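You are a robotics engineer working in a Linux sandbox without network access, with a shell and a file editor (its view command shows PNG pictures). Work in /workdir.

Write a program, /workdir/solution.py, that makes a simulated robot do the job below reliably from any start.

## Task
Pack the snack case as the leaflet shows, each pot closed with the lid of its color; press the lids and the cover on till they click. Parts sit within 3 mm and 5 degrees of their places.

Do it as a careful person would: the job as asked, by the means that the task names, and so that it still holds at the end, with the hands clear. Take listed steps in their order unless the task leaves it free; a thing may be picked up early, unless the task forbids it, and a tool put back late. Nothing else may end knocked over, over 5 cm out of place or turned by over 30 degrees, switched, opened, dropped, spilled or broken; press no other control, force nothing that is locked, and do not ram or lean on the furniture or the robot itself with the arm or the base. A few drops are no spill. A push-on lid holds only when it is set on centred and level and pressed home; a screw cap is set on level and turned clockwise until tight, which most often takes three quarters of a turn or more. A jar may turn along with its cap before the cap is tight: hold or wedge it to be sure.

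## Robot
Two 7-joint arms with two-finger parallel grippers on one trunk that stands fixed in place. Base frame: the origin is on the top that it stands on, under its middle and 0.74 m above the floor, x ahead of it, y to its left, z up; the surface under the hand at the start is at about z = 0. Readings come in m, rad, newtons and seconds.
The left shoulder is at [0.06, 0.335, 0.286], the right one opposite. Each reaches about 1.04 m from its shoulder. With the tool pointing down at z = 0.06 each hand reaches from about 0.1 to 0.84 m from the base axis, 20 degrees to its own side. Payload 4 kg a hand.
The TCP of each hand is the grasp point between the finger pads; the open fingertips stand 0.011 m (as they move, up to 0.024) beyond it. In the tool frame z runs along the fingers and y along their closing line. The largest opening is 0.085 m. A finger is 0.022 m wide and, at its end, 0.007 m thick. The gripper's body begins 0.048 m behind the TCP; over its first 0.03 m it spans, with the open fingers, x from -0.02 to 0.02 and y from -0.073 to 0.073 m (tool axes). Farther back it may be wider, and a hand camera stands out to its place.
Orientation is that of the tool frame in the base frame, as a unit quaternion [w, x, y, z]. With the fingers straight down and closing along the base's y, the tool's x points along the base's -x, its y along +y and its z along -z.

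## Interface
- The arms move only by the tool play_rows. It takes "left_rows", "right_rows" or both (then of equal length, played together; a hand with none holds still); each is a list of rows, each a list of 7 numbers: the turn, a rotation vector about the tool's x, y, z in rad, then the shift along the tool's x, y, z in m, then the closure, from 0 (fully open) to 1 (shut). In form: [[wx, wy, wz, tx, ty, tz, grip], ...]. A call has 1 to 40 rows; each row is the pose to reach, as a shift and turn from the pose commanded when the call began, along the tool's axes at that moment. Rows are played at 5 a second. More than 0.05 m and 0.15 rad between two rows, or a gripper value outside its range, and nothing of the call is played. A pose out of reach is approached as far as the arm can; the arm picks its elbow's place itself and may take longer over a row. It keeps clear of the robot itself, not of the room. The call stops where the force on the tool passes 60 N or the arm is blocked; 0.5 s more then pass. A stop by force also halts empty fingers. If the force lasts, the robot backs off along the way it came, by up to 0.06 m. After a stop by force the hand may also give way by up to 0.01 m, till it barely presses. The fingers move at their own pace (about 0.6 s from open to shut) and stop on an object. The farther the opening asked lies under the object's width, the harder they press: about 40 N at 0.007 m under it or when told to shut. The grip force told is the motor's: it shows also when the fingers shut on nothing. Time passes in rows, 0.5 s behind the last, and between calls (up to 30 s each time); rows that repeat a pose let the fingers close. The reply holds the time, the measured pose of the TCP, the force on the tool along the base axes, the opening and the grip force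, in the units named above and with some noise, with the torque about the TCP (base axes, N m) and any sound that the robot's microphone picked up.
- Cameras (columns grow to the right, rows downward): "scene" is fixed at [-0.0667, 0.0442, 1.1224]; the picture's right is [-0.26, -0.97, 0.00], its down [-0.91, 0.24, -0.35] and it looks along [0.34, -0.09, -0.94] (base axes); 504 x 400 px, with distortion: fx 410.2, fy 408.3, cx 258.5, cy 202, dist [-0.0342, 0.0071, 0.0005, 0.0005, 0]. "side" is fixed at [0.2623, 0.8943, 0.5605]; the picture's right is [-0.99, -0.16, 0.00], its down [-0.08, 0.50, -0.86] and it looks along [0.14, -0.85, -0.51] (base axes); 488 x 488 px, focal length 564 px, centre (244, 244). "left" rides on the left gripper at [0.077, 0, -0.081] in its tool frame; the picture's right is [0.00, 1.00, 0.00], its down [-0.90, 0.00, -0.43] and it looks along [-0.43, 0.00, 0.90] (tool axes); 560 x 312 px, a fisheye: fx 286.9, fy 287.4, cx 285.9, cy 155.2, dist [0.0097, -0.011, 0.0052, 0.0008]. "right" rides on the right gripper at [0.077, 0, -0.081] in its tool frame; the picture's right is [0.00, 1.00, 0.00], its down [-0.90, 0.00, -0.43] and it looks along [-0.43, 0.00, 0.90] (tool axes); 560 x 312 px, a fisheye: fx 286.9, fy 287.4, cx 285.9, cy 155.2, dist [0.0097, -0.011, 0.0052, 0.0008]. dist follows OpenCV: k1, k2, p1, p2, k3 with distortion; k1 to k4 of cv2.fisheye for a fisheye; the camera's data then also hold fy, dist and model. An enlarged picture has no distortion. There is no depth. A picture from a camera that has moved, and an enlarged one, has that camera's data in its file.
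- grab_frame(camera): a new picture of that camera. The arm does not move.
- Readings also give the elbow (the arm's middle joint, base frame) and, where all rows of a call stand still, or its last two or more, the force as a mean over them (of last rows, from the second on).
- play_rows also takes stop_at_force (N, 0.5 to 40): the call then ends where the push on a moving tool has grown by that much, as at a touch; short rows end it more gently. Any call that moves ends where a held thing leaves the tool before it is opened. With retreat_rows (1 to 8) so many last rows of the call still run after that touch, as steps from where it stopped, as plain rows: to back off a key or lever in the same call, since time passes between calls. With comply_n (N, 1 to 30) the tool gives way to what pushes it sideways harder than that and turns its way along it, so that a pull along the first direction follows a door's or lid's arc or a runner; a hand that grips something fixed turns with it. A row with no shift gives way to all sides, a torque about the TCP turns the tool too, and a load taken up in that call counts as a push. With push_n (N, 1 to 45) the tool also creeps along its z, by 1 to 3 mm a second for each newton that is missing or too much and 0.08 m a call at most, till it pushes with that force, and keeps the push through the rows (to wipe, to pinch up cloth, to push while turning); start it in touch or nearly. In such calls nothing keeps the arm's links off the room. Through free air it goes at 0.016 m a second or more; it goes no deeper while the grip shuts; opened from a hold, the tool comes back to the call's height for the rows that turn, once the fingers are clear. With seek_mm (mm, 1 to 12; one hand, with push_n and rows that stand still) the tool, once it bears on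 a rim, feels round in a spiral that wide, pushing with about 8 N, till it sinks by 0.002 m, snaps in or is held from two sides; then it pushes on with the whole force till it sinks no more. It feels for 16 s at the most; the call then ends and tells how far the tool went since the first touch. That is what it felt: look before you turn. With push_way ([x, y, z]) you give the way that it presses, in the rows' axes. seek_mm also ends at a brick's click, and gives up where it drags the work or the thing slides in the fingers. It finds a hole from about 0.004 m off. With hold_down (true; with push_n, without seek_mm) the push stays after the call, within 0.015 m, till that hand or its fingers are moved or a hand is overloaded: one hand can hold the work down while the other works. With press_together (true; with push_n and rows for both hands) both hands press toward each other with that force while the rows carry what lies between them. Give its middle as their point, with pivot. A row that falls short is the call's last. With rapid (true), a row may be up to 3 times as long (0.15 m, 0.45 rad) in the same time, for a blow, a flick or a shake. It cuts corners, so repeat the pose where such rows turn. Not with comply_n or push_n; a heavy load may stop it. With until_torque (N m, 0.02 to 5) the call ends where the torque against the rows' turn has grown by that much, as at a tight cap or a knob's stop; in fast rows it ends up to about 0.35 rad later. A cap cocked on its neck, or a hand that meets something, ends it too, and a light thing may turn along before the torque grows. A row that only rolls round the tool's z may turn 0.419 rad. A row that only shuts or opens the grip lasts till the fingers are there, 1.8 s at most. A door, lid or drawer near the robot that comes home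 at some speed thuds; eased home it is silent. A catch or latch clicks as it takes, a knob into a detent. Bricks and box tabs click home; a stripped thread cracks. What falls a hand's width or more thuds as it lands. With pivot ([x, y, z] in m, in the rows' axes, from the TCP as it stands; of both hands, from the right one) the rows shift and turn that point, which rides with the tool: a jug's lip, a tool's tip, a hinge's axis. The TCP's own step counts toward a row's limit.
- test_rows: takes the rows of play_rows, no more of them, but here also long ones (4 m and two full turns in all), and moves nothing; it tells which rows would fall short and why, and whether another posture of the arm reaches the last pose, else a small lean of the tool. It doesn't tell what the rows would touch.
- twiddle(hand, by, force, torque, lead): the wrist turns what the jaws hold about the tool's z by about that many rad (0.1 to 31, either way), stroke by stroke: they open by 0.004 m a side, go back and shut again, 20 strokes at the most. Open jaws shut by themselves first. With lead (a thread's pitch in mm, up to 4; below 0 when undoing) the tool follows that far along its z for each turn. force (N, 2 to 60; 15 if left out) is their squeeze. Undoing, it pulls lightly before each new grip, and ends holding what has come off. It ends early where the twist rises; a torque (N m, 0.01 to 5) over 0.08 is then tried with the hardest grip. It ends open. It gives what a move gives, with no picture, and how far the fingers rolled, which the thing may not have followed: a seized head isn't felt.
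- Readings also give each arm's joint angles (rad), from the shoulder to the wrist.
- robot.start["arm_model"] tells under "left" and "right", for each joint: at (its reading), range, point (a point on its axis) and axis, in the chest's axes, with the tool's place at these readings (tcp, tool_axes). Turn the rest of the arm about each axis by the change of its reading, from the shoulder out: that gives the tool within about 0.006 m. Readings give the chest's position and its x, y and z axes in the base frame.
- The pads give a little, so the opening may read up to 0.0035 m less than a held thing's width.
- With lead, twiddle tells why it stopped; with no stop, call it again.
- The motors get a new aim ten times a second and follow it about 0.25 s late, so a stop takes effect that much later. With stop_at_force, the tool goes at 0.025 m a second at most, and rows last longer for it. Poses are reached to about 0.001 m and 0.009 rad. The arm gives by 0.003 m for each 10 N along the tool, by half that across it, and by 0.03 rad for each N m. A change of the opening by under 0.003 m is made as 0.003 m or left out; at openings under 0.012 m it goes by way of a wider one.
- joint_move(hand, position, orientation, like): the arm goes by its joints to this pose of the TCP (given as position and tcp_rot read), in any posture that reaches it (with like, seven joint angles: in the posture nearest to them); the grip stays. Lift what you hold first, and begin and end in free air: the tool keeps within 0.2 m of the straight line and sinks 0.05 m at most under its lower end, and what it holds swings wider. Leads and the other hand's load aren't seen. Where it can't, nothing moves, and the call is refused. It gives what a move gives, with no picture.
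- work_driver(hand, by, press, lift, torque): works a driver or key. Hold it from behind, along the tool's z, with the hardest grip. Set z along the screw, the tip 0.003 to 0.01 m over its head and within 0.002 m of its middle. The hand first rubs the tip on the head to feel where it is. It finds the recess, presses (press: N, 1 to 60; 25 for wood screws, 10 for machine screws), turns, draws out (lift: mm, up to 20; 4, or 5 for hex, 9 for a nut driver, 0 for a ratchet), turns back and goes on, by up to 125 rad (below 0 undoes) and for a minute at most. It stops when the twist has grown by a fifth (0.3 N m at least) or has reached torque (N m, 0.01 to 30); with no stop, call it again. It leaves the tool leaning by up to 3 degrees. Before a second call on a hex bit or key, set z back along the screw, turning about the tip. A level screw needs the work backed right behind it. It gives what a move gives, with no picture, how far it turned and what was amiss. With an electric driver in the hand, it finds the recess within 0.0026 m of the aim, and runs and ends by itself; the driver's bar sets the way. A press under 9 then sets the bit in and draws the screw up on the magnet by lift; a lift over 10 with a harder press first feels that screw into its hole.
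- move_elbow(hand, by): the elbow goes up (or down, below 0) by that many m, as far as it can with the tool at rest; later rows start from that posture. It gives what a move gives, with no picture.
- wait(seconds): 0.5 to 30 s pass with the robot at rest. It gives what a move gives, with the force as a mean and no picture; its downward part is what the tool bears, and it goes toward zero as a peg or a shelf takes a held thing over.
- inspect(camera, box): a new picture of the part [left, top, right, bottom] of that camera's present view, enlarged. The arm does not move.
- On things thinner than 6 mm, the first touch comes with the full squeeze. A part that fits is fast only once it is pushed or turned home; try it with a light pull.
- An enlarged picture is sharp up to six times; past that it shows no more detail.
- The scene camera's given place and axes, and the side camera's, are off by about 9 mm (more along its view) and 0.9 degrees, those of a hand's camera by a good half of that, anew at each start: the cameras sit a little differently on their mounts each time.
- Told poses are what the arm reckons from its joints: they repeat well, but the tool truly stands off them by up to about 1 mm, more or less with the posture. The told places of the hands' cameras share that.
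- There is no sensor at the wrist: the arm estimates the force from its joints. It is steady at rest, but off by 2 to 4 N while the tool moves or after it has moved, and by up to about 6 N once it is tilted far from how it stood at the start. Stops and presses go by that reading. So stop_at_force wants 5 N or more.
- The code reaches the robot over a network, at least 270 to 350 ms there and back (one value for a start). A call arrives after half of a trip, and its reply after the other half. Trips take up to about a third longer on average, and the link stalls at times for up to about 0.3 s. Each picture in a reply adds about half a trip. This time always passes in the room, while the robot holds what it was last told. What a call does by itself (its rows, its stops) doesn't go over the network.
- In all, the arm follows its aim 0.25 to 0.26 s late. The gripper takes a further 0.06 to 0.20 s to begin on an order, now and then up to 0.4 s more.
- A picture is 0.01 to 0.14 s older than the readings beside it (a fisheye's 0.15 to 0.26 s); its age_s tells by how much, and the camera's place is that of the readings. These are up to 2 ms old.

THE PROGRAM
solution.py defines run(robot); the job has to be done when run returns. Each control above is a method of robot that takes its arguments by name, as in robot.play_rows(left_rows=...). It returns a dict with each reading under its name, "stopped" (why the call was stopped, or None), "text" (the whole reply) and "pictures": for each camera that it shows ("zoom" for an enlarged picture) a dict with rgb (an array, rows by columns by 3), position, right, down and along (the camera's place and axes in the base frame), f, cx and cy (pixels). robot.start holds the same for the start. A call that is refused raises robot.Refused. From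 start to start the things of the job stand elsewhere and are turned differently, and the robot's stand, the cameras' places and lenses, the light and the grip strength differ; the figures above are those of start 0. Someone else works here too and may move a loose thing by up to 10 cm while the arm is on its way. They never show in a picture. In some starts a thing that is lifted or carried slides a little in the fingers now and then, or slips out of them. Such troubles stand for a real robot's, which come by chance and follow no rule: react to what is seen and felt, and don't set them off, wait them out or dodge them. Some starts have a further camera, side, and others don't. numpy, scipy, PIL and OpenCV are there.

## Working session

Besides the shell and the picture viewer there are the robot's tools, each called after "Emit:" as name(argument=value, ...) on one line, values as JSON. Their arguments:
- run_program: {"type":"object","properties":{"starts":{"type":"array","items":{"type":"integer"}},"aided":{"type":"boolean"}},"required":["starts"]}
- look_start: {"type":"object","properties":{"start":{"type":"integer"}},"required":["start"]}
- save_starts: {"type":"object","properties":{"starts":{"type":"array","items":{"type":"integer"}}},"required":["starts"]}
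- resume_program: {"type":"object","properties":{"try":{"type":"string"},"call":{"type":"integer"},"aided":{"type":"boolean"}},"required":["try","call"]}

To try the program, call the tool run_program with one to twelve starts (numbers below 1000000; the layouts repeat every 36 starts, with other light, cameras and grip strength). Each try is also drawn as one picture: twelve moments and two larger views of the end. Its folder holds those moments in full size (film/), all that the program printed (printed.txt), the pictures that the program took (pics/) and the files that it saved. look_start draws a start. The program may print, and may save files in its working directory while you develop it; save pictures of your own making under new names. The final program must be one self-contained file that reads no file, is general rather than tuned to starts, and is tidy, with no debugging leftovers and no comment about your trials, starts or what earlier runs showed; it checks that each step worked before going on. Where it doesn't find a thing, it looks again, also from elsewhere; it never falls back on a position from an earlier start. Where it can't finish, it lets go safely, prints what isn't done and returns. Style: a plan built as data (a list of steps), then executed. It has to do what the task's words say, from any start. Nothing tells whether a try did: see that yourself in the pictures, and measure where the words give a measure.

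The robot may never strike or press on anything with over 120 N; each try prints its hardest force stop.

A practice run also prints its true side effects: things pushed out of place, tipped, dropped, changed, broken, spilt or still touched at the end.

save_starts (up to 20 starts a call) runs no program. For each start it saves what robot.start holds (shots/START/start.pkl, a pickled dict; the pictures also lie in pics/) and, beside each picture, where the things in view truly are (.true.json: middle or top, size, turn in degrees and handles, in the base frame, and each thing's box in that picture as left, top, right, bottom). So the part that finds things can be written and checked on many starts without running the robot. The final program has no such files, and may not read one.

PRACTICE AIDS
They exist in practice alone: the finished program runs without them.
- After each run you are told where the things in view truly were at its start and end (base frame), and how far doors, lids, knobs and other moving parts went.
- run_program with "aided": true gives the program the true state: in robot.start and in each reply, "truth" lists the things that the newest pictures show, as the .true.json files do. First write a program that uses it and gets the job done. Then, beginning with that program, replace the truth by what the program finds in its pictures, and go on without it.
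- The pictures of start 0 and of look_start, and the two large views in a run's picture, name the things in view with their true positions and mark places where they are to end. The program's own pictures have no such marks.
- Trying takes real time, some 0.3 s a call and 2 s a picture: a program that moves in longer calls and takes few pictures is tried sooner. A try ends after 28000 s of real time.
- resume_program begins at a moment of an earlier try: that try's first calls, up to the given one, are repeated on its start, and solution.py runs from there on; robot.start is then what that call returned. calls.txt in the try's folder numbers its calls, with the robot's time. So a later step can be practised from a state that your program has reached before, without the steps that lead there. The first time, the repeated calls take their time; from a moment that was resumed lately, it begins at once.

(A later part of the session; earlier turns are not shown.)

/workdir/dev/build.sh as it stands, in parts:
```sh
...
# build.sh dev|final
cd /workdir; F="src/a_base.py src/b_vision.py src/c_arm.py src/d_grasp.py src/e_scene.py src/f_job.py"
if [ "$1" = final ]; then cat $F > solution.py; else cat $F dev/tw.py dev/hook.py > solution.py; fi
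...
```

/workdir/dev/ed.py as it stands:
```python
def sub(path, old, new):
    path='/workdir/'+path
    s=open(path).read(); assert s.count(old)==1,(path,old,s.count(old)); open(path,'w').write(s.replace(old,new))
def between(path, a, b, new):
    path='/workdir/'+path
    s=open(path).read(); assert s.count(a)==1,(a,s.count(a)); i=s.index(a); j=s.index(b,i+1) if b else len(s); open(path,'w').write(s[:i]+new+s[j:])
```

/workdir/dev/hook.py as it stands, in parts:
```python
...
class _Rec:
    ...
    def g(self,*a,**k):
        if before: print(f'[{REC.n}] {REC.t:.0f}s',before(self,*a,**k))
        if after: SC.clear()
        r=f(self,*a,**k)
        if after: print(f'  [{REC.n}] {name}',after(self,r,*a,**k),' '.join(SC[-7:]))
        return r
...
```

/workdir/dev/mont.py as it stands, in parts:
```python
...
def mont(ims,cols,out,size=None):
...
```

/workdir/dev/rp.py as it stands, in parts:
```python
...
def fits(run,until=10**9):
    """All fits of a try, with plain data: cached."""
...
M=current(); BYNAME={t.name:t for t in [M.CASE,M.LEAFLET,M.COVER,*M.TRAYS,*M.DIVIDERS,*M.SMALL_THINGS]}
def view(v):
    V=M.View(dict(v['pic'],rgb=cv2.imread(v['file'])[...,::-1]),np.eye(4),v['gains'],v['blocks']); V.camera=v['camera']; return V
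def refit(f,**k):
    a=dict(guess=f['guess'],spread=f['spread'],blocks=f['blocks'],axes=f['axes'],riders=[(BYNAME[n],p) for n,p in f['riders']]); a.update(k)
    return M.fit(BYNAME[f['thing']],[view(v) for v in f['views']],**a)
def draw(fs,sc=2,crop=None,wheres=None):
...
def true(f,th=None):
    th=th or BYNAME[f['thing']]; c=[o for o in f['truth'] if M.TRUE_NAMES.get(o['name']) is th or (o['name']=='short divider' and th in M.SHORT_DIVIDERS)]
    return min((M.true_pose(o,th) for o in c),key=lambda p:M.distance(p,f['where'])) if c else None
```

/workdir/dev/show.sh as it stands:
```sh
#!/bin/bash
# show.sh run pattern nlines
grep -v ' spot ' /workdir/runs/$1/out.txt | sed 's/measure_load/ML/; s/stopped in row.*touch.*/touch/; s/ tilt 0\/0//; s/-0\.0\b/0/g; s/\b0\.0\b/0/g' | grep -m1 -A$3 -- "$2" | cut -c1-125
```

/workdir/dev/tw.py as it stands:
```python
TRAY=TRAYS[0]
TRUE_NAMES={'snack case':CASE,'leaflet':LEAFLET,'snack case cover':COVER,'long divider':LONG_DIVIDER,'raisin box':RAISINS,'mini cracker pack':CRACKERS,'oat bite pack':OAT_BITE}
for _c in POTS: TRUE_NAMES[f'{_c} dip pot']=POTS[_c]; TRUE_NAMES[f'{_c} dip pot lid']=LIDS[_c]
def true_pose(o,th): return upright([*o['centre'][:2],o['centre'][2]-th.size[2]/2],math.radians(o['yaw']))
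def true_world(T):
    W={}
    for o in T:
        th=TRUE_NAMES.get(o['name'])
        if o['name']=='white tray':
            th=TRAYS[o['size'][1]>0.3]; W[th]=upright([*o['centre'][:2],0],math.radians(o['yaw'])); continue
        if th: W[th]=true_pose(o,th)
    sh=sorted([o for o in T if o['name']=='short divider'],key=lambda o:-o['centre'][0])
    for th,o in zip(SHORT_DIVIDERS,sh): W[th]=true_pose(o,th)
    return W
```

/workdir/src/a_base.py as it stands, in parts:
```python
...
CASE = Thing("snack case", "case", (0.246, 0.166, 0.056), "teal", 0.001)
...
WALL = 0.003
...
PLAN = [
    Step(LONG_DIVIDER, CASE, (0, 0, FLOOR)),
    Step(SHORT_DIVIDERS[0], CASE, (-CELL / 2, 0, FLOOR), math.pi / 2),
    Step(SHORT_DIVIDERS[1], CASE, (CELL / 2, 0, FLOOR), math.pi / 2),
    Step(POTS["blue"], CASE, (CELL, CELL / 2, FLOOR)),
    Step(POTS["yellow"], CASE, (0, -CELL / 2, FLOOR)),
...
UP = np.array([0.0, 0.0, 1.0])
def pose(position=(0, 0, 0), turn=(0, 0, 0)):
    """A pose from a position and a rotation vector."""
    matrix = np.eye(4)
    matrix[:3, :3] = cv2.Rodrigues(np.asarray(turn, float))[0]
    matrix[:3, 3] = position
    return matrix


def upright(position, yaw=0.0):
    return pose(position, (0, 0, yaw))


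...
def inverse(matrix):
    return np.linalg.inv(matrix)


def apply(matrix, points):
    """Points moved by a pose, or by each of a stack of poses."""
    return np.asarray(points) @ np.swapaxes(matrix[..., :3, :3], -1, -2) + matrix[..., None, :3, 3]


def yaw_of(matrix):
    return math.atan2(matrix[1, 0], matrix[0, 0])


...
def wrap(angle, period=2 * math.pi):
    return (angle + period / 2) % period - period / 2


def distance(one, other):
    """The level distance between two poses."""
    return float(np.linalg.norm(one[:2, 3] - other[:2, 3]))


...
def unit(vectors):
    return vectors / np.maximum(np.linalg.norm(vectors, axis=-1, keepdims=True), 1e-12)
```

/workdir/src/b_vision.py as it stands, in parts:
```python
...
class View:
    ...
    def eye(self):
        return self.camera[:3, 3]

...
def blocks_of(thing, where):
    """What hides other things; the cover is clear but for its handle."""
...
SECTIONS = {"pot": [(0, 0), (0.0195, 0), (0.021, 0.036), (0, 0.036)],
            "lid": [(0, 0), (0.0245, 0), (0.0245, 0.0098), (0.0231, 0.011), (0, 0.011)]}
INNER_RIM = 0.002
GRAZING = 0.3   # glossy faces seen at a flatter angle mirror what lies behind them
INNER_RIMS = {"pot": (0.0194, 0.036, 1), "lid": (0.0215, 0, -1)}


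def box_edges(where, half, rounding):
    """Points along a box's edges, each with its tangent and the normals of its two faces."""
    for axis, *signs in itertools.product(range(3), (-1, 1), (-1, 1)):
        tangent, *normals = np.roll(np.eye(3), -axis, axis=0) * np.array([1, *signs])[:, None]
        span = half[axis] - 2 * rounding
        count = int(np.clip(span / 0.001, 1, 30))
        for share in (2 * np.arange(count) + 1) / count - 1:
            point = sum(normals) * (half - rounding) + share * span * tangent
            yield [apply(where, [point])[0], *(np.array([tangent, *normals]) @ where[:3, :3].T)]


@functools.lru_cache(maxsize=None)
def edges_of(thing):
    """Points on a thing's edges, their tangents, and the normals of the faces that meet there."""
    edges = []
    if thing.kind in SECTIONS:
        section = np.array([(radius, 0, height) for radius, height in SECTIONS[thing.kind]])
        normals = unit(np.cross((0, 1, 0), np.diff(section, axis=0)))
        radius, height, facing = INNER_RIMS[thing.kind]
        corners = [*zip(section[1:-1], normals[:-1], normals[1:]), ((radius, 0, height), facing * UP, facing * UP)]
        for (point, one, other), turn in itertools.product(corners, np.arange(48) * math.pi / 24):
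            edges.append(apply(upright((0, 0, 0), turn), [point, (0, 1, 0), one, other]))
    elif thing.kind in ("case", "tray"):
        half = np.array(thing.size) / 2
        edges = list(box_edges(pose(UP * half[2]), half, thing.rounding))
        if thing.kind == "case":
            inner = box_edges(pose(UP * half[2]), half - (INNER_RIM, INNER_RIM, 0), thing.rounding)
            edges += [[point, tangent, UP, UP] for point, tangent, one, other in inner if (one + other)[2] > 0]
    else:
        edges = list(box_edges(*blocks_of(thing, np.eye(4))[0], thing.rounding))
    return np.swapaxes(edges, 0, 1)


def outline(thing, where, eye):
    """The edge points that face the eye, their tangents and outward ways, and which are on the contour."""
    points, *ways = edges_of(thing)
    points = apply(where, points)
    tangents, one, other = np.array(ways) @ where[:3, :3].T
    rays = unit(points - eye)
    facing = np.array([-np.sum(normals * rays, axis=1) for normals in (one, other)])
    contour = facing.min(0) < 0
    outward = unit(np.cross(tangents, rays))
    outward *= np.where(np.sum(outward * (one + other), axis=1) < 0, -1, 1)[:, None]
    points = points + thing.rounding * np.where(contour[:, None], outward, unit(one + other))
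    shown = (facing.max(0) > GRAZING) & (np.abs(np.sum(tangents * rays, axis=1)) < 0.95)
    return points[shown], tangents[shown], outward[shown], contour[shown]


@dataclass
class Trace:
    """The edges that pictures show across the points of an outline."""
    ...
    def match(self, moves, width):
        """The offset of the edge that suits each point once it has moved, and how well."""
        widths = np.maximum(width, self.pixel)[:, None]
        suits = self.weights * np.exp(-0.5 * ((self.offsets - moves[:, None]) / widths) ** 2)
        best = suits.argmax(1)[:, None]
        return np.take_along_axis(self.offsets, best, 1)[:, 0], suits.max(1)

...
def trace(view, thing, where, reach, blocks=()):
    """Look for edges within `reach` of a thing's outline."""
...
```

```bash
cd /workdir && dev/show.sh 019_start1 '\[413\]' 44; grep -h '==' runs/019_start4/out.txt | tr '\n' ' '; echo; dev/show.sh 019_start4 '== review' 22
```

```text
  [413] ML R stray 0.7 0 !!e(1.5,-3.2,0,-0.1) ca36/124 pa50/36
  [416] check stray 2.0 0 e(0.4,-0.7,0,0.1) ca36/265 pa49/62
  [420] approach left [1.54 0.  ] [ 0. -0. 37.] 
  [421] measure e(0.7,0.4,0,-0.5) pa51/62
  [423] measure e(0.8,0.4,0,-0.6) pa43/62
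  [428] ML  stray 0.3 67.7 e(-0.8,-0.6,0.7,-0.4) ca35/193 pa36/64 pa38/51
  [431] ML R stray 3.5 0 !!e(0.2,-2.8,0,0.4) ca29/108 pa47/32
   [434] touch
  [435] ML R stray 0.8 0 !!e(-0.1,-3.2,0,0.7) ca33/142 pa45/36
  [438] check stray 2.0 0 e(-0.8,-1.0,0,0.5) ca34/232 pa54/62
  [440] approach left [ 1.53 -0.  ] [ 0. -0. 37.] 
  [441] measure e(-0.2,0.1,0,0.1) pa53/62
  [443] measure e(-0.2,0.5,0,0.1) pa44/60
  [448] ML  stray 1.3 67.7 e(-1.0,0.3,0.7,0.7) ca34/193 pa40/53 pa38/50
  [451] ML R stray 3.9 0 !!e(0.3,-3.2,0,0.6) ca27/119 pa56/19
  [455] ML R stray 0.7 0 e(-0.8,-1.8,0,1.5) ca32/144 pa53/23
  [458] check stray 1.7 0 e(-0.7,-0.9,0,0.2) ca35/231 pa55/62
[458] 737s == cracker pack
  [460] approach left [ 2.56 -0.01] [-0.  0. 35.] 
  [461] measure e(0.1,0.6,0,0.2) pa35/78
  [463] measure e(-0.1,0.8,0,0.4) pa49/102
  [468] ML  stray 1.6 67.8 e(-0.6,-1.5,0.8,0.5) ca44/228 pa42/74 pa42/74
  [471] ML R stray 2.5 0 e(1.0,-1.8,0,0.2) ca39/161 pa29/52
  [475] ML R stray 0.8 0.1 e(1.2,-2.1,0,0.2) ca40/163 pa28/50
  [478] check stray 2.3 0.1 e(-0.9,-0.5,0,-0.6) ca45/288 pa52/80
cracker pack: no hand can take it
[478] 768s !! regroup 
cracker pack: no hand can take it
[478] 768s !! regroup 
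cracker pack: no hand can take it
[478] 768s !! regroup 
cracker pack: no hand can take it
[478] 768s !! regroup 
cracker pack: no hand can take it
[478] 768s !! regroup 
cracker pack: no hand can take it
[478] 768s !! regroup 
cracker pack: no hand can take it
[478] 768s !! regroup 
Stopped: the cracker pack would not go into its place.
[478] 768s !! regroup 
Not done: the cracker pack is not in its place.
Not done: the raisin box is not in its place.
Not done: the cover is not in its place.
[48] 89s == long divider [97] 176s == first short divider [121] 219s == second short divider [212] 349s == blue pot [230] 382s == yellow pot [246] 411s == red pot [314] 532s == blue lid [340] 578s == yellow lid [368] 619s == red lid [395] 662s == oat bite pack [515] 824s == cracker pack [531] 850s == raisin box [547] 874s == review [550] 877s == red pot 
[547] 874s == review
  [549] aim_camera True left [ 0.38 -0.09  0.22] [1.57 0.35] 
[550] 877s == red pot
  [552] approach left [-2.34 -0.  ] [-0. -0. 23.] 
  [553] measure e(0.4,0.4,1.6,0) li37/95
  [555] measure e(0.6,0.1,1.6,0) li24/87
  [560] ML  stray 1.2 60.0 !!e(0.8,-1.1,2.5,0) ca35/277 li19/81 li21/81
   [562] touch
  [563] ML R stray 0.6 2.7 e(0.5,-0.9,2.2,0) ca28/191 li26/83 li27/83
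   [566] touch
  [567] ML R stray 0.5 2.8 !!e(1.3,-1.6,2.3,0) ca29/194 li26/83 li27/83
   [570] touch
  [571] ML R stray 0.3 2.7 !!e(0.9,-1.2,2.2,0) ca27/192 li26/83 li27/83
   [574] touch
  [575] ML R stray 0.3 2.6 e(0.9,-1.2,2.1,0) ca31/199 li27/83 li27/83
red pot: it does not settle in its seat
[576] 917s !! regroup ca31/199 li27/83 li27/83
  [580] ML  stray 0.1 60.2 !!e(0.7,-1.2,2.7,0) ca36/278 li20/83 li21/83
   [582] touch
  [583] ML R stray 0.7 2.6 e(0.9,-0.9,2.1,0) ca29/189 li27/83 li27/83
   [586] touch
  [587] ML R stray 0.7 2.6 e(0.6,-1.0,2.1,0) ca30/187 li27/83 li27/83
   [590] touch
```

```bash
cd /workdir/dev && export OMP_NUM_THREADS=1 && cat > r1.py <<'E'
from rp import *
F=fits('019_start1')
ims=[]
for n in (301,413,478):
    fs=[f for f in F if f['n']==n]; print([(f['by'],f['thing'],round(float(f['score']),2)) for f in fs])
    ims+= [draw([fs[0],fs[-1]],2,(40,0,560,312))]
mont(ims[:2],1,'view/m.png')
E
python3 r1.py
```

```text
[('sight_case/measure_case', 'snack case', 0.25), ('<genexpr>/measure_load', 'red pot', 0.3), ('<genexpr>/measure_load', 'red pot', 0.41)]
[('sight_case/measure_case', 'snack case', 0.36), ('measure_load/g', 'oat bite pack', 0.5)]
[('sight_case/measure_case', 'snack case', 0.45), ('sight/check', 'cracker pack', 0.52)]
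```

View /workdir/dev/view/m.png

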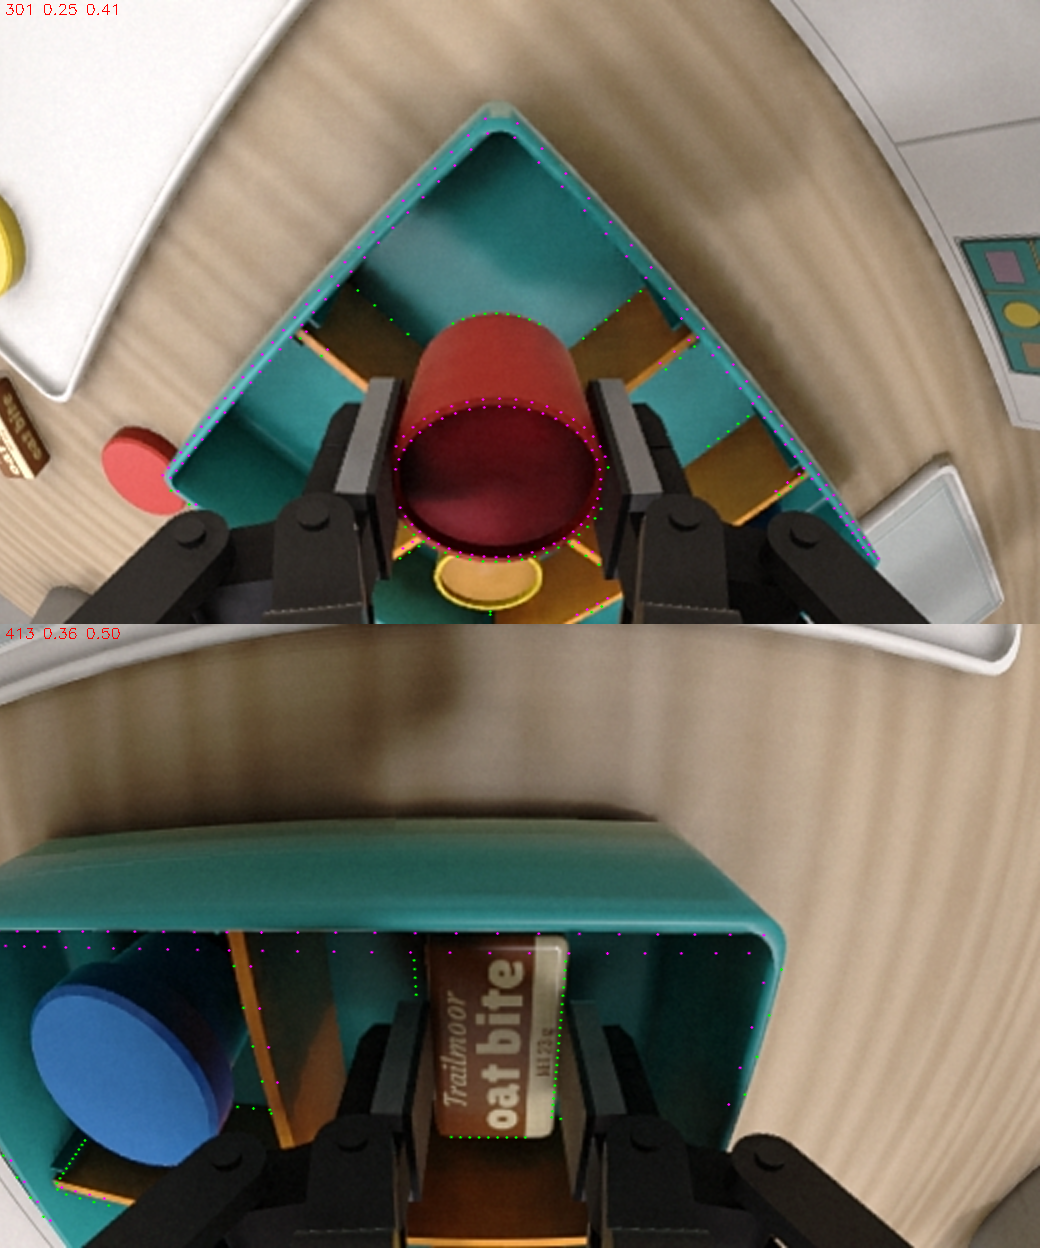

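```bash
cd /workdir && f=$(ls runs/016_start3/pics/*zoom.json | sed -n 5p); cat $f | tr -d ' \n'; echo; n=$(basename $f _zoom.json); ls runs/016_start3/pics | grep -B2 "^${n}_zoom.json"; cat runs/016_start3/pics/$(printf %03d $((10#$n-1)))_*.json | tr -d ' \n'
```

```text
{"position":[0.2972,-0.0006,0.1925],"right":[-0.0049,1.0,-0.0001],"down":[0.9019,0.0044,0.432],"along":[0.432,0.002,-0.9019],"f":682.6,"cx":276.6,"cy":222.9,"age_s":0.211}
098_left.json
098_left.png
099_zoom.json
{"position":[0.2972,-0.0006,0.1925],"right":[-0.0047,1.0,0.0001],"down":[0.9019,0.0041,0.4318],"along":[0.4318,0.0021,-0.9019],"f":286.9,"cx":285.9,"cy":155.2,"fy":287.4,"dist":[0.0097,-0.011,0.0052,0.0008],"model":"fisheye","age_s":0.196}
```

```bash
cd /workdir/dev && export OMP_NUM_THREADS=1 && python3 - <<'E'
from ed import *
between('src/b_vision.py','INNER_RIM = ','@dataclass\nclass Trace','''INNER_RIMS = {"pot": (0.0194, 0.036, 1), "lid": (0.0215, 0, -1)}
CASE_CORNER = 0.008
GRAZING = 0.3   # glossy faces seen at a flatter angle mirror what lies behind them


def box_edges(where, half, rounding, margin=0.0):
    """Points along a box's edges, each with its tangent and the normals of its two faces."""
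    for axis, *signs in itertools.product(range(3), (-1, 1), (-1, 1)):
        tangent, *normals = np.roll(np.eye(3), -axis, axis=0) * np.array([1, *signs])[:, None]
        span = half[axis] - 2 * rounding - margin
        count = int(np.clip(span / 0.001, 1, 30 + 60 * span))
        for share in (2 * np.arange(count) + 1) / count - 1:
            point = sum(normals) * (half - rounding) + share * span * tangent
            yield [apply(where, [point])[0], *(np.array([tangent, *normals]) @ where[:3, :3].T)]


@functools.lru_cache(maxsize=None)
def edges_of(thing):
    """Points on a thing's edges, their tangents, the normals of the faces that meet there,
    and which of them show only on the contour."""
    half = np.array(thing.size) / 2
    edges, smooth = [], 0
    if thing.kind in SECTIONS:
        section = np.array([(radius, 0, height) for radius, height in SECTIONS[thing.kind]])
        normals = unit(np.cross((0, 1, 0), np.diff(section, axis=0)))
        radius, height, facing = INNER_RIMS[thing.kind]
        corners = [*zip(section[1:-1], normals[:-1], normals[1:]), ((radius, 0, height), facing * UP, facing * UP)]
        for (point, one, other), turn in itertools.product(corners, np.arange(48) * math.pi / 24):
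            edges.append(apply(upright((0, 0, 0), turn), [point, (0, 1, 0), one, other]))
    elif thing.kind == "case":
        rim = [(point, tangent, one + other - UP) for point, tangent, one, other
               in box_edges(pose(UP * half[2]), half, thing.rounding, CASE_CORNER) if (one + other)[2] > 0]
        edges = [[point, tangent, UP, out] for point, tangent, out in rim]
        edges += [[point - out * (WALL - 2 * thing.rounding), tangent, UP, -out] for point, tangent, out in rim]
        smooth = len(rim)
    elif thing.kind == "tray":
        edges = list(box_edges(pose(UP * half[2]), half, thing.rounding))
    else:
        edges = list(box_edges(*blocks_of(thing, np.eye(4))[0], thing.rounding))
    return *np.swapaxes(edges, 0, 1), np.arange(len(edges)) < smooth


def outline(thing, where, eye):
    """The edge points that face the eye, their tangents and outward ways, and which are on the contour."""
    points, *ways, smooth = edges_of(thing)
    points = apply(where, points)
    tangents, one, other = np.array(ways) @ where[:3, :3].T
    rays = unit(points - eye)
    facing = np.array([-np.sum(normals * rays, axis=1) for normals in (one, other)])
    contour = facing.min(0) < 0
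    outward = unit(np.cross(tangents, rays))
    outward *= np.where(np.sum(outward * (one + other), axis=1) < 0, -1, 1)[:, None]
    points = points + thing.rounding * np.where(contour[:, None], outward, unit(one + other))
    shown = (facing.max(0) > GRAZING) & (np.abs(np.sum(tangents * rays, axis=1)) < 0.95) & (contour | ~smooth)
    return points[shown], tangents[shown], outward[shown], contour[shown]


''')
E
cat > r2.py <<'E'
from rp import *
R={}
for run in ('019_start1','019_start3','019_start4','019_start6'):
    F=[f for f in fits(run) if f['thing']=='snack case' and len(f['views'])==1 and f['by'].startswith('sight_case/measure') and f['spread'][0]<0.005]
    for f in F[::2]:
        V=view(f['views'][0]); w=refit(f,riders=[],guess=true(f)).where; th=M.CASE
        e=M.trace(V,th,w,0.003,f['blocks'])
        if e is None or len(e.points)<100: continue
        o,s=e.match(np.zeros(len(e.points)),0.0007); P=M.apply(M.inverse(w),e.points); E=M.apply(M.inverse(w),[V.eye])[0]; O=e.outward@w[:3,:3]
        for p,a,b,n in zip(P,o,s,O):
            h=np.array(th.size)/2; ax=np.argmax(np.abs(p[:2])-h[:2]); ang=np.degrees(np.arctan2((p[ax]-E[ax])*np.sign(p[ax]),E[2]-p[2]))
            R.setdefault((('in' if h[ax]-abs(p[ax])>0.0015 else 'out'),int(ang//15*15)),[]).append((a*np.sign(n[ax]*p[ax]),b))
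for k in sorted(R):
    a,b=np.array(R[k]).T; g=b>0.12
    if g.sum()>50: print(*k,f'n{len(a)} hit{g.mean():.2f} w{b.mean():.2f} med {1000*np.median(a[g]):.2f} sd {1000*a[g].std():.2f}')
E
python3 r2.py
```

```text
in -15 n161 hit1.00 w0.48 med 0.06 sd 0.30
in 0 n529 hit0.93 w0.24 med 0.12 sd 0.19
in 15 n2144 hit0.90 w0.25 med 0.12 sd 0.21
in 30 n3394 hit0.77 w0.22 med 0.13 sd 0.21
in 45 n3375 hit0.07 w0.04 med 0.87 sd 0.31
out 0 n359 hit1.00 w0.88 med 0.19 sd 0.14
out 15 n1722 hit1.00 w0.88 med 0.10 sd 0.24
out 30 n3764 hit0.99 w0.86 med 0.06 sd 0.28
out 45 n3303 hit1.00 w0.78 med 0.19 sd 0.41
out 60 n62 hit1.00 w0.86 med 0.09 sd 0.49
```

```bash
cd /workdir/dev && export OMP_NUM_THREADS=1 && python3 - <<'E'
from ed import *
sub('src/b_vision.py','''    """Points on a thing's edges, their tangents, the normals of the faces that meet there,
    and which of them show only on the contour."""''','''    """Points on a thing's edges, their tangents, and the normals of the faces that meet there."""''')
sub('src/b_vision.py','edges, smooth = [], 0','edges = []')
sub('src/b_vision.py','        smooth = len(rim)\n','')
sub('src/b_vision.py','return *np.swapaxes(edges, 0, 1), np.arange(len(edges)) < smooth','return np.swapaxes(edges, 0, 1)')
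sub('src/b_vision.py','points, *ways, smooth = edges_of','points, *ways = edges_of')
sub('src/b_vision.py',''' & (contour | ~smooth)
''','''
    if thing is CASE:   # its rim is a smooth bead without creases
        shown &= contour
''')
E
cat > r3.py <<'E'
from rp import *
from multiprocessing import Pool
def nominal(f):
    out=[]
    for n,p in f['riders']:
        st=min(M.PLAN[:3],key=lambda s:M.distance(M.upright(s.seat),p)); out.append((st.thing,M.upright(st.seat,st.turn)))
    return out
def one(run):
    R=[]
    for f in fits(run):
        if f['thing']=='snack case' and f['by'].startswith('sight_case') and f['spread'][0]<0.005:
            T=true(f)
            if T is None: continue
            z=f['views'][0]['camera'][2,3]; k='watch' if 'watch' in f['by'] else 'low' if z<0.15 else 'high'
            for tag,w,s,n in [('old',f['where'],f['score'],f['points'])]+[(t,*vars(refit(f,riders=r)).values()) for t,r in(('bare',[]),('nom',nominal(f)))]:
                R.append((k,tag,np.r_[1000*(w-T)[:3,3],np.degrees(M.wrap(M.yaw_of(w)-M.yaw_of(T),np.pi))],s,n,run[9:]+':'+str(f['n'])))
    return R
if __name__=='__main__':
    R=sum(Pool(2).map(one,sys.argv[1:]),[])
    for k in sorted({r[:2] for r in R}):
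        rr=[r for r in R if r[:2]==k]; E=np.array([r[2] for r in rr]); S=np.array([r[3] for r in rr]); bad=np.linalg.norm(E[:,:2],axis=1)>2.2
        print(*k,len(rr),'mean',E.mean(0),'sd',E.std(0).round(2).tolist(),'score',np.quantile(S,[0,.05,.5]).round(2).tolist(),'pts',min(r[4] for r in rr),'bad',bad.sum(),[r[5] for r,b in zip(rr,bad) if b][:4])
E
python3 r3.py 019_start1 019_start3 019_start4 019_start6
```

```text
high bare 277 mean [ 0.3 -0.4  0.  -0.2] sd [0.56, 0.82, 0.0, 0.32] score [0.39, 0.59, 0.78] pts 42 bad 13 ['4:298', '6:126', '6:224', '6:227']
high nom 277 mean [ 0.2 -0.2  0.  -0.3] sd [0.5, 0.79, 0.0, 0.26] score [0.37, 0.41, 0.63] pts 51 bad 12 ['6:116', '6:126', '6:129', '6:224']
high old 277 mean [ 0.1 -0.1  0.  -0.3] sd [0.62, 0.69, 0.0, 0.3] score [0.24, 0.3, 0.44] pts 78 bad 7 ['4:240', '6:227', '6:261', '6:271']
low bare 159 mean [ 0.5  0.1  0.  -0.2] sd [0.99, 0.56, 0.0, 0.31] score [0.49, 0.62, 0.84] pts 20 bad 15 ['1:286', '1:431', '1:451', '1:455']
low nom 159 mean [ 0.3  0.2  0.  -0.2] sd [0.67, 0.56, 0.0, 0.28] score [0.3, 0.34, 0.53] pts 26 bad 4 ['1:329', '4:243', '4:261', '4:265']
low old 159 mean [ 0.2  0.5  0.  -0.3] sd [1.0, 1.07, 0.0, 0.37] score [0.19, 0.26, 0.39] pts 49 bad 24 ['1:329', '1:380', '1:409', '1:413']
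watch bare 277 mean [ 0.7  0.7 -2.  -0.1] sd [0.78, 0.79, 0.69, 0.26] score [0.33, 0.46, 0.76] pts 53 bad 41 ['1:61', '1:64', '1:67', '1:71']
watch nom 277 mean [ 0.5  0.7 -1.8 -0.1] sd [0.85, 0.63, 0.82, 0.26] score [0.33, 0.46, 0.64] pts 85 bad 34 ['1:61', '1:64', '1:67', '1:71']
watch old 277 mean [-0.1  0.5 -1.1 -0.1] sd [0.62, 0.7, 0.72, 0.29] score [0.24, 0.3, 0.47] pts 121 bad 17 ['1:226', '1:235', '3:64', '3:70']
```

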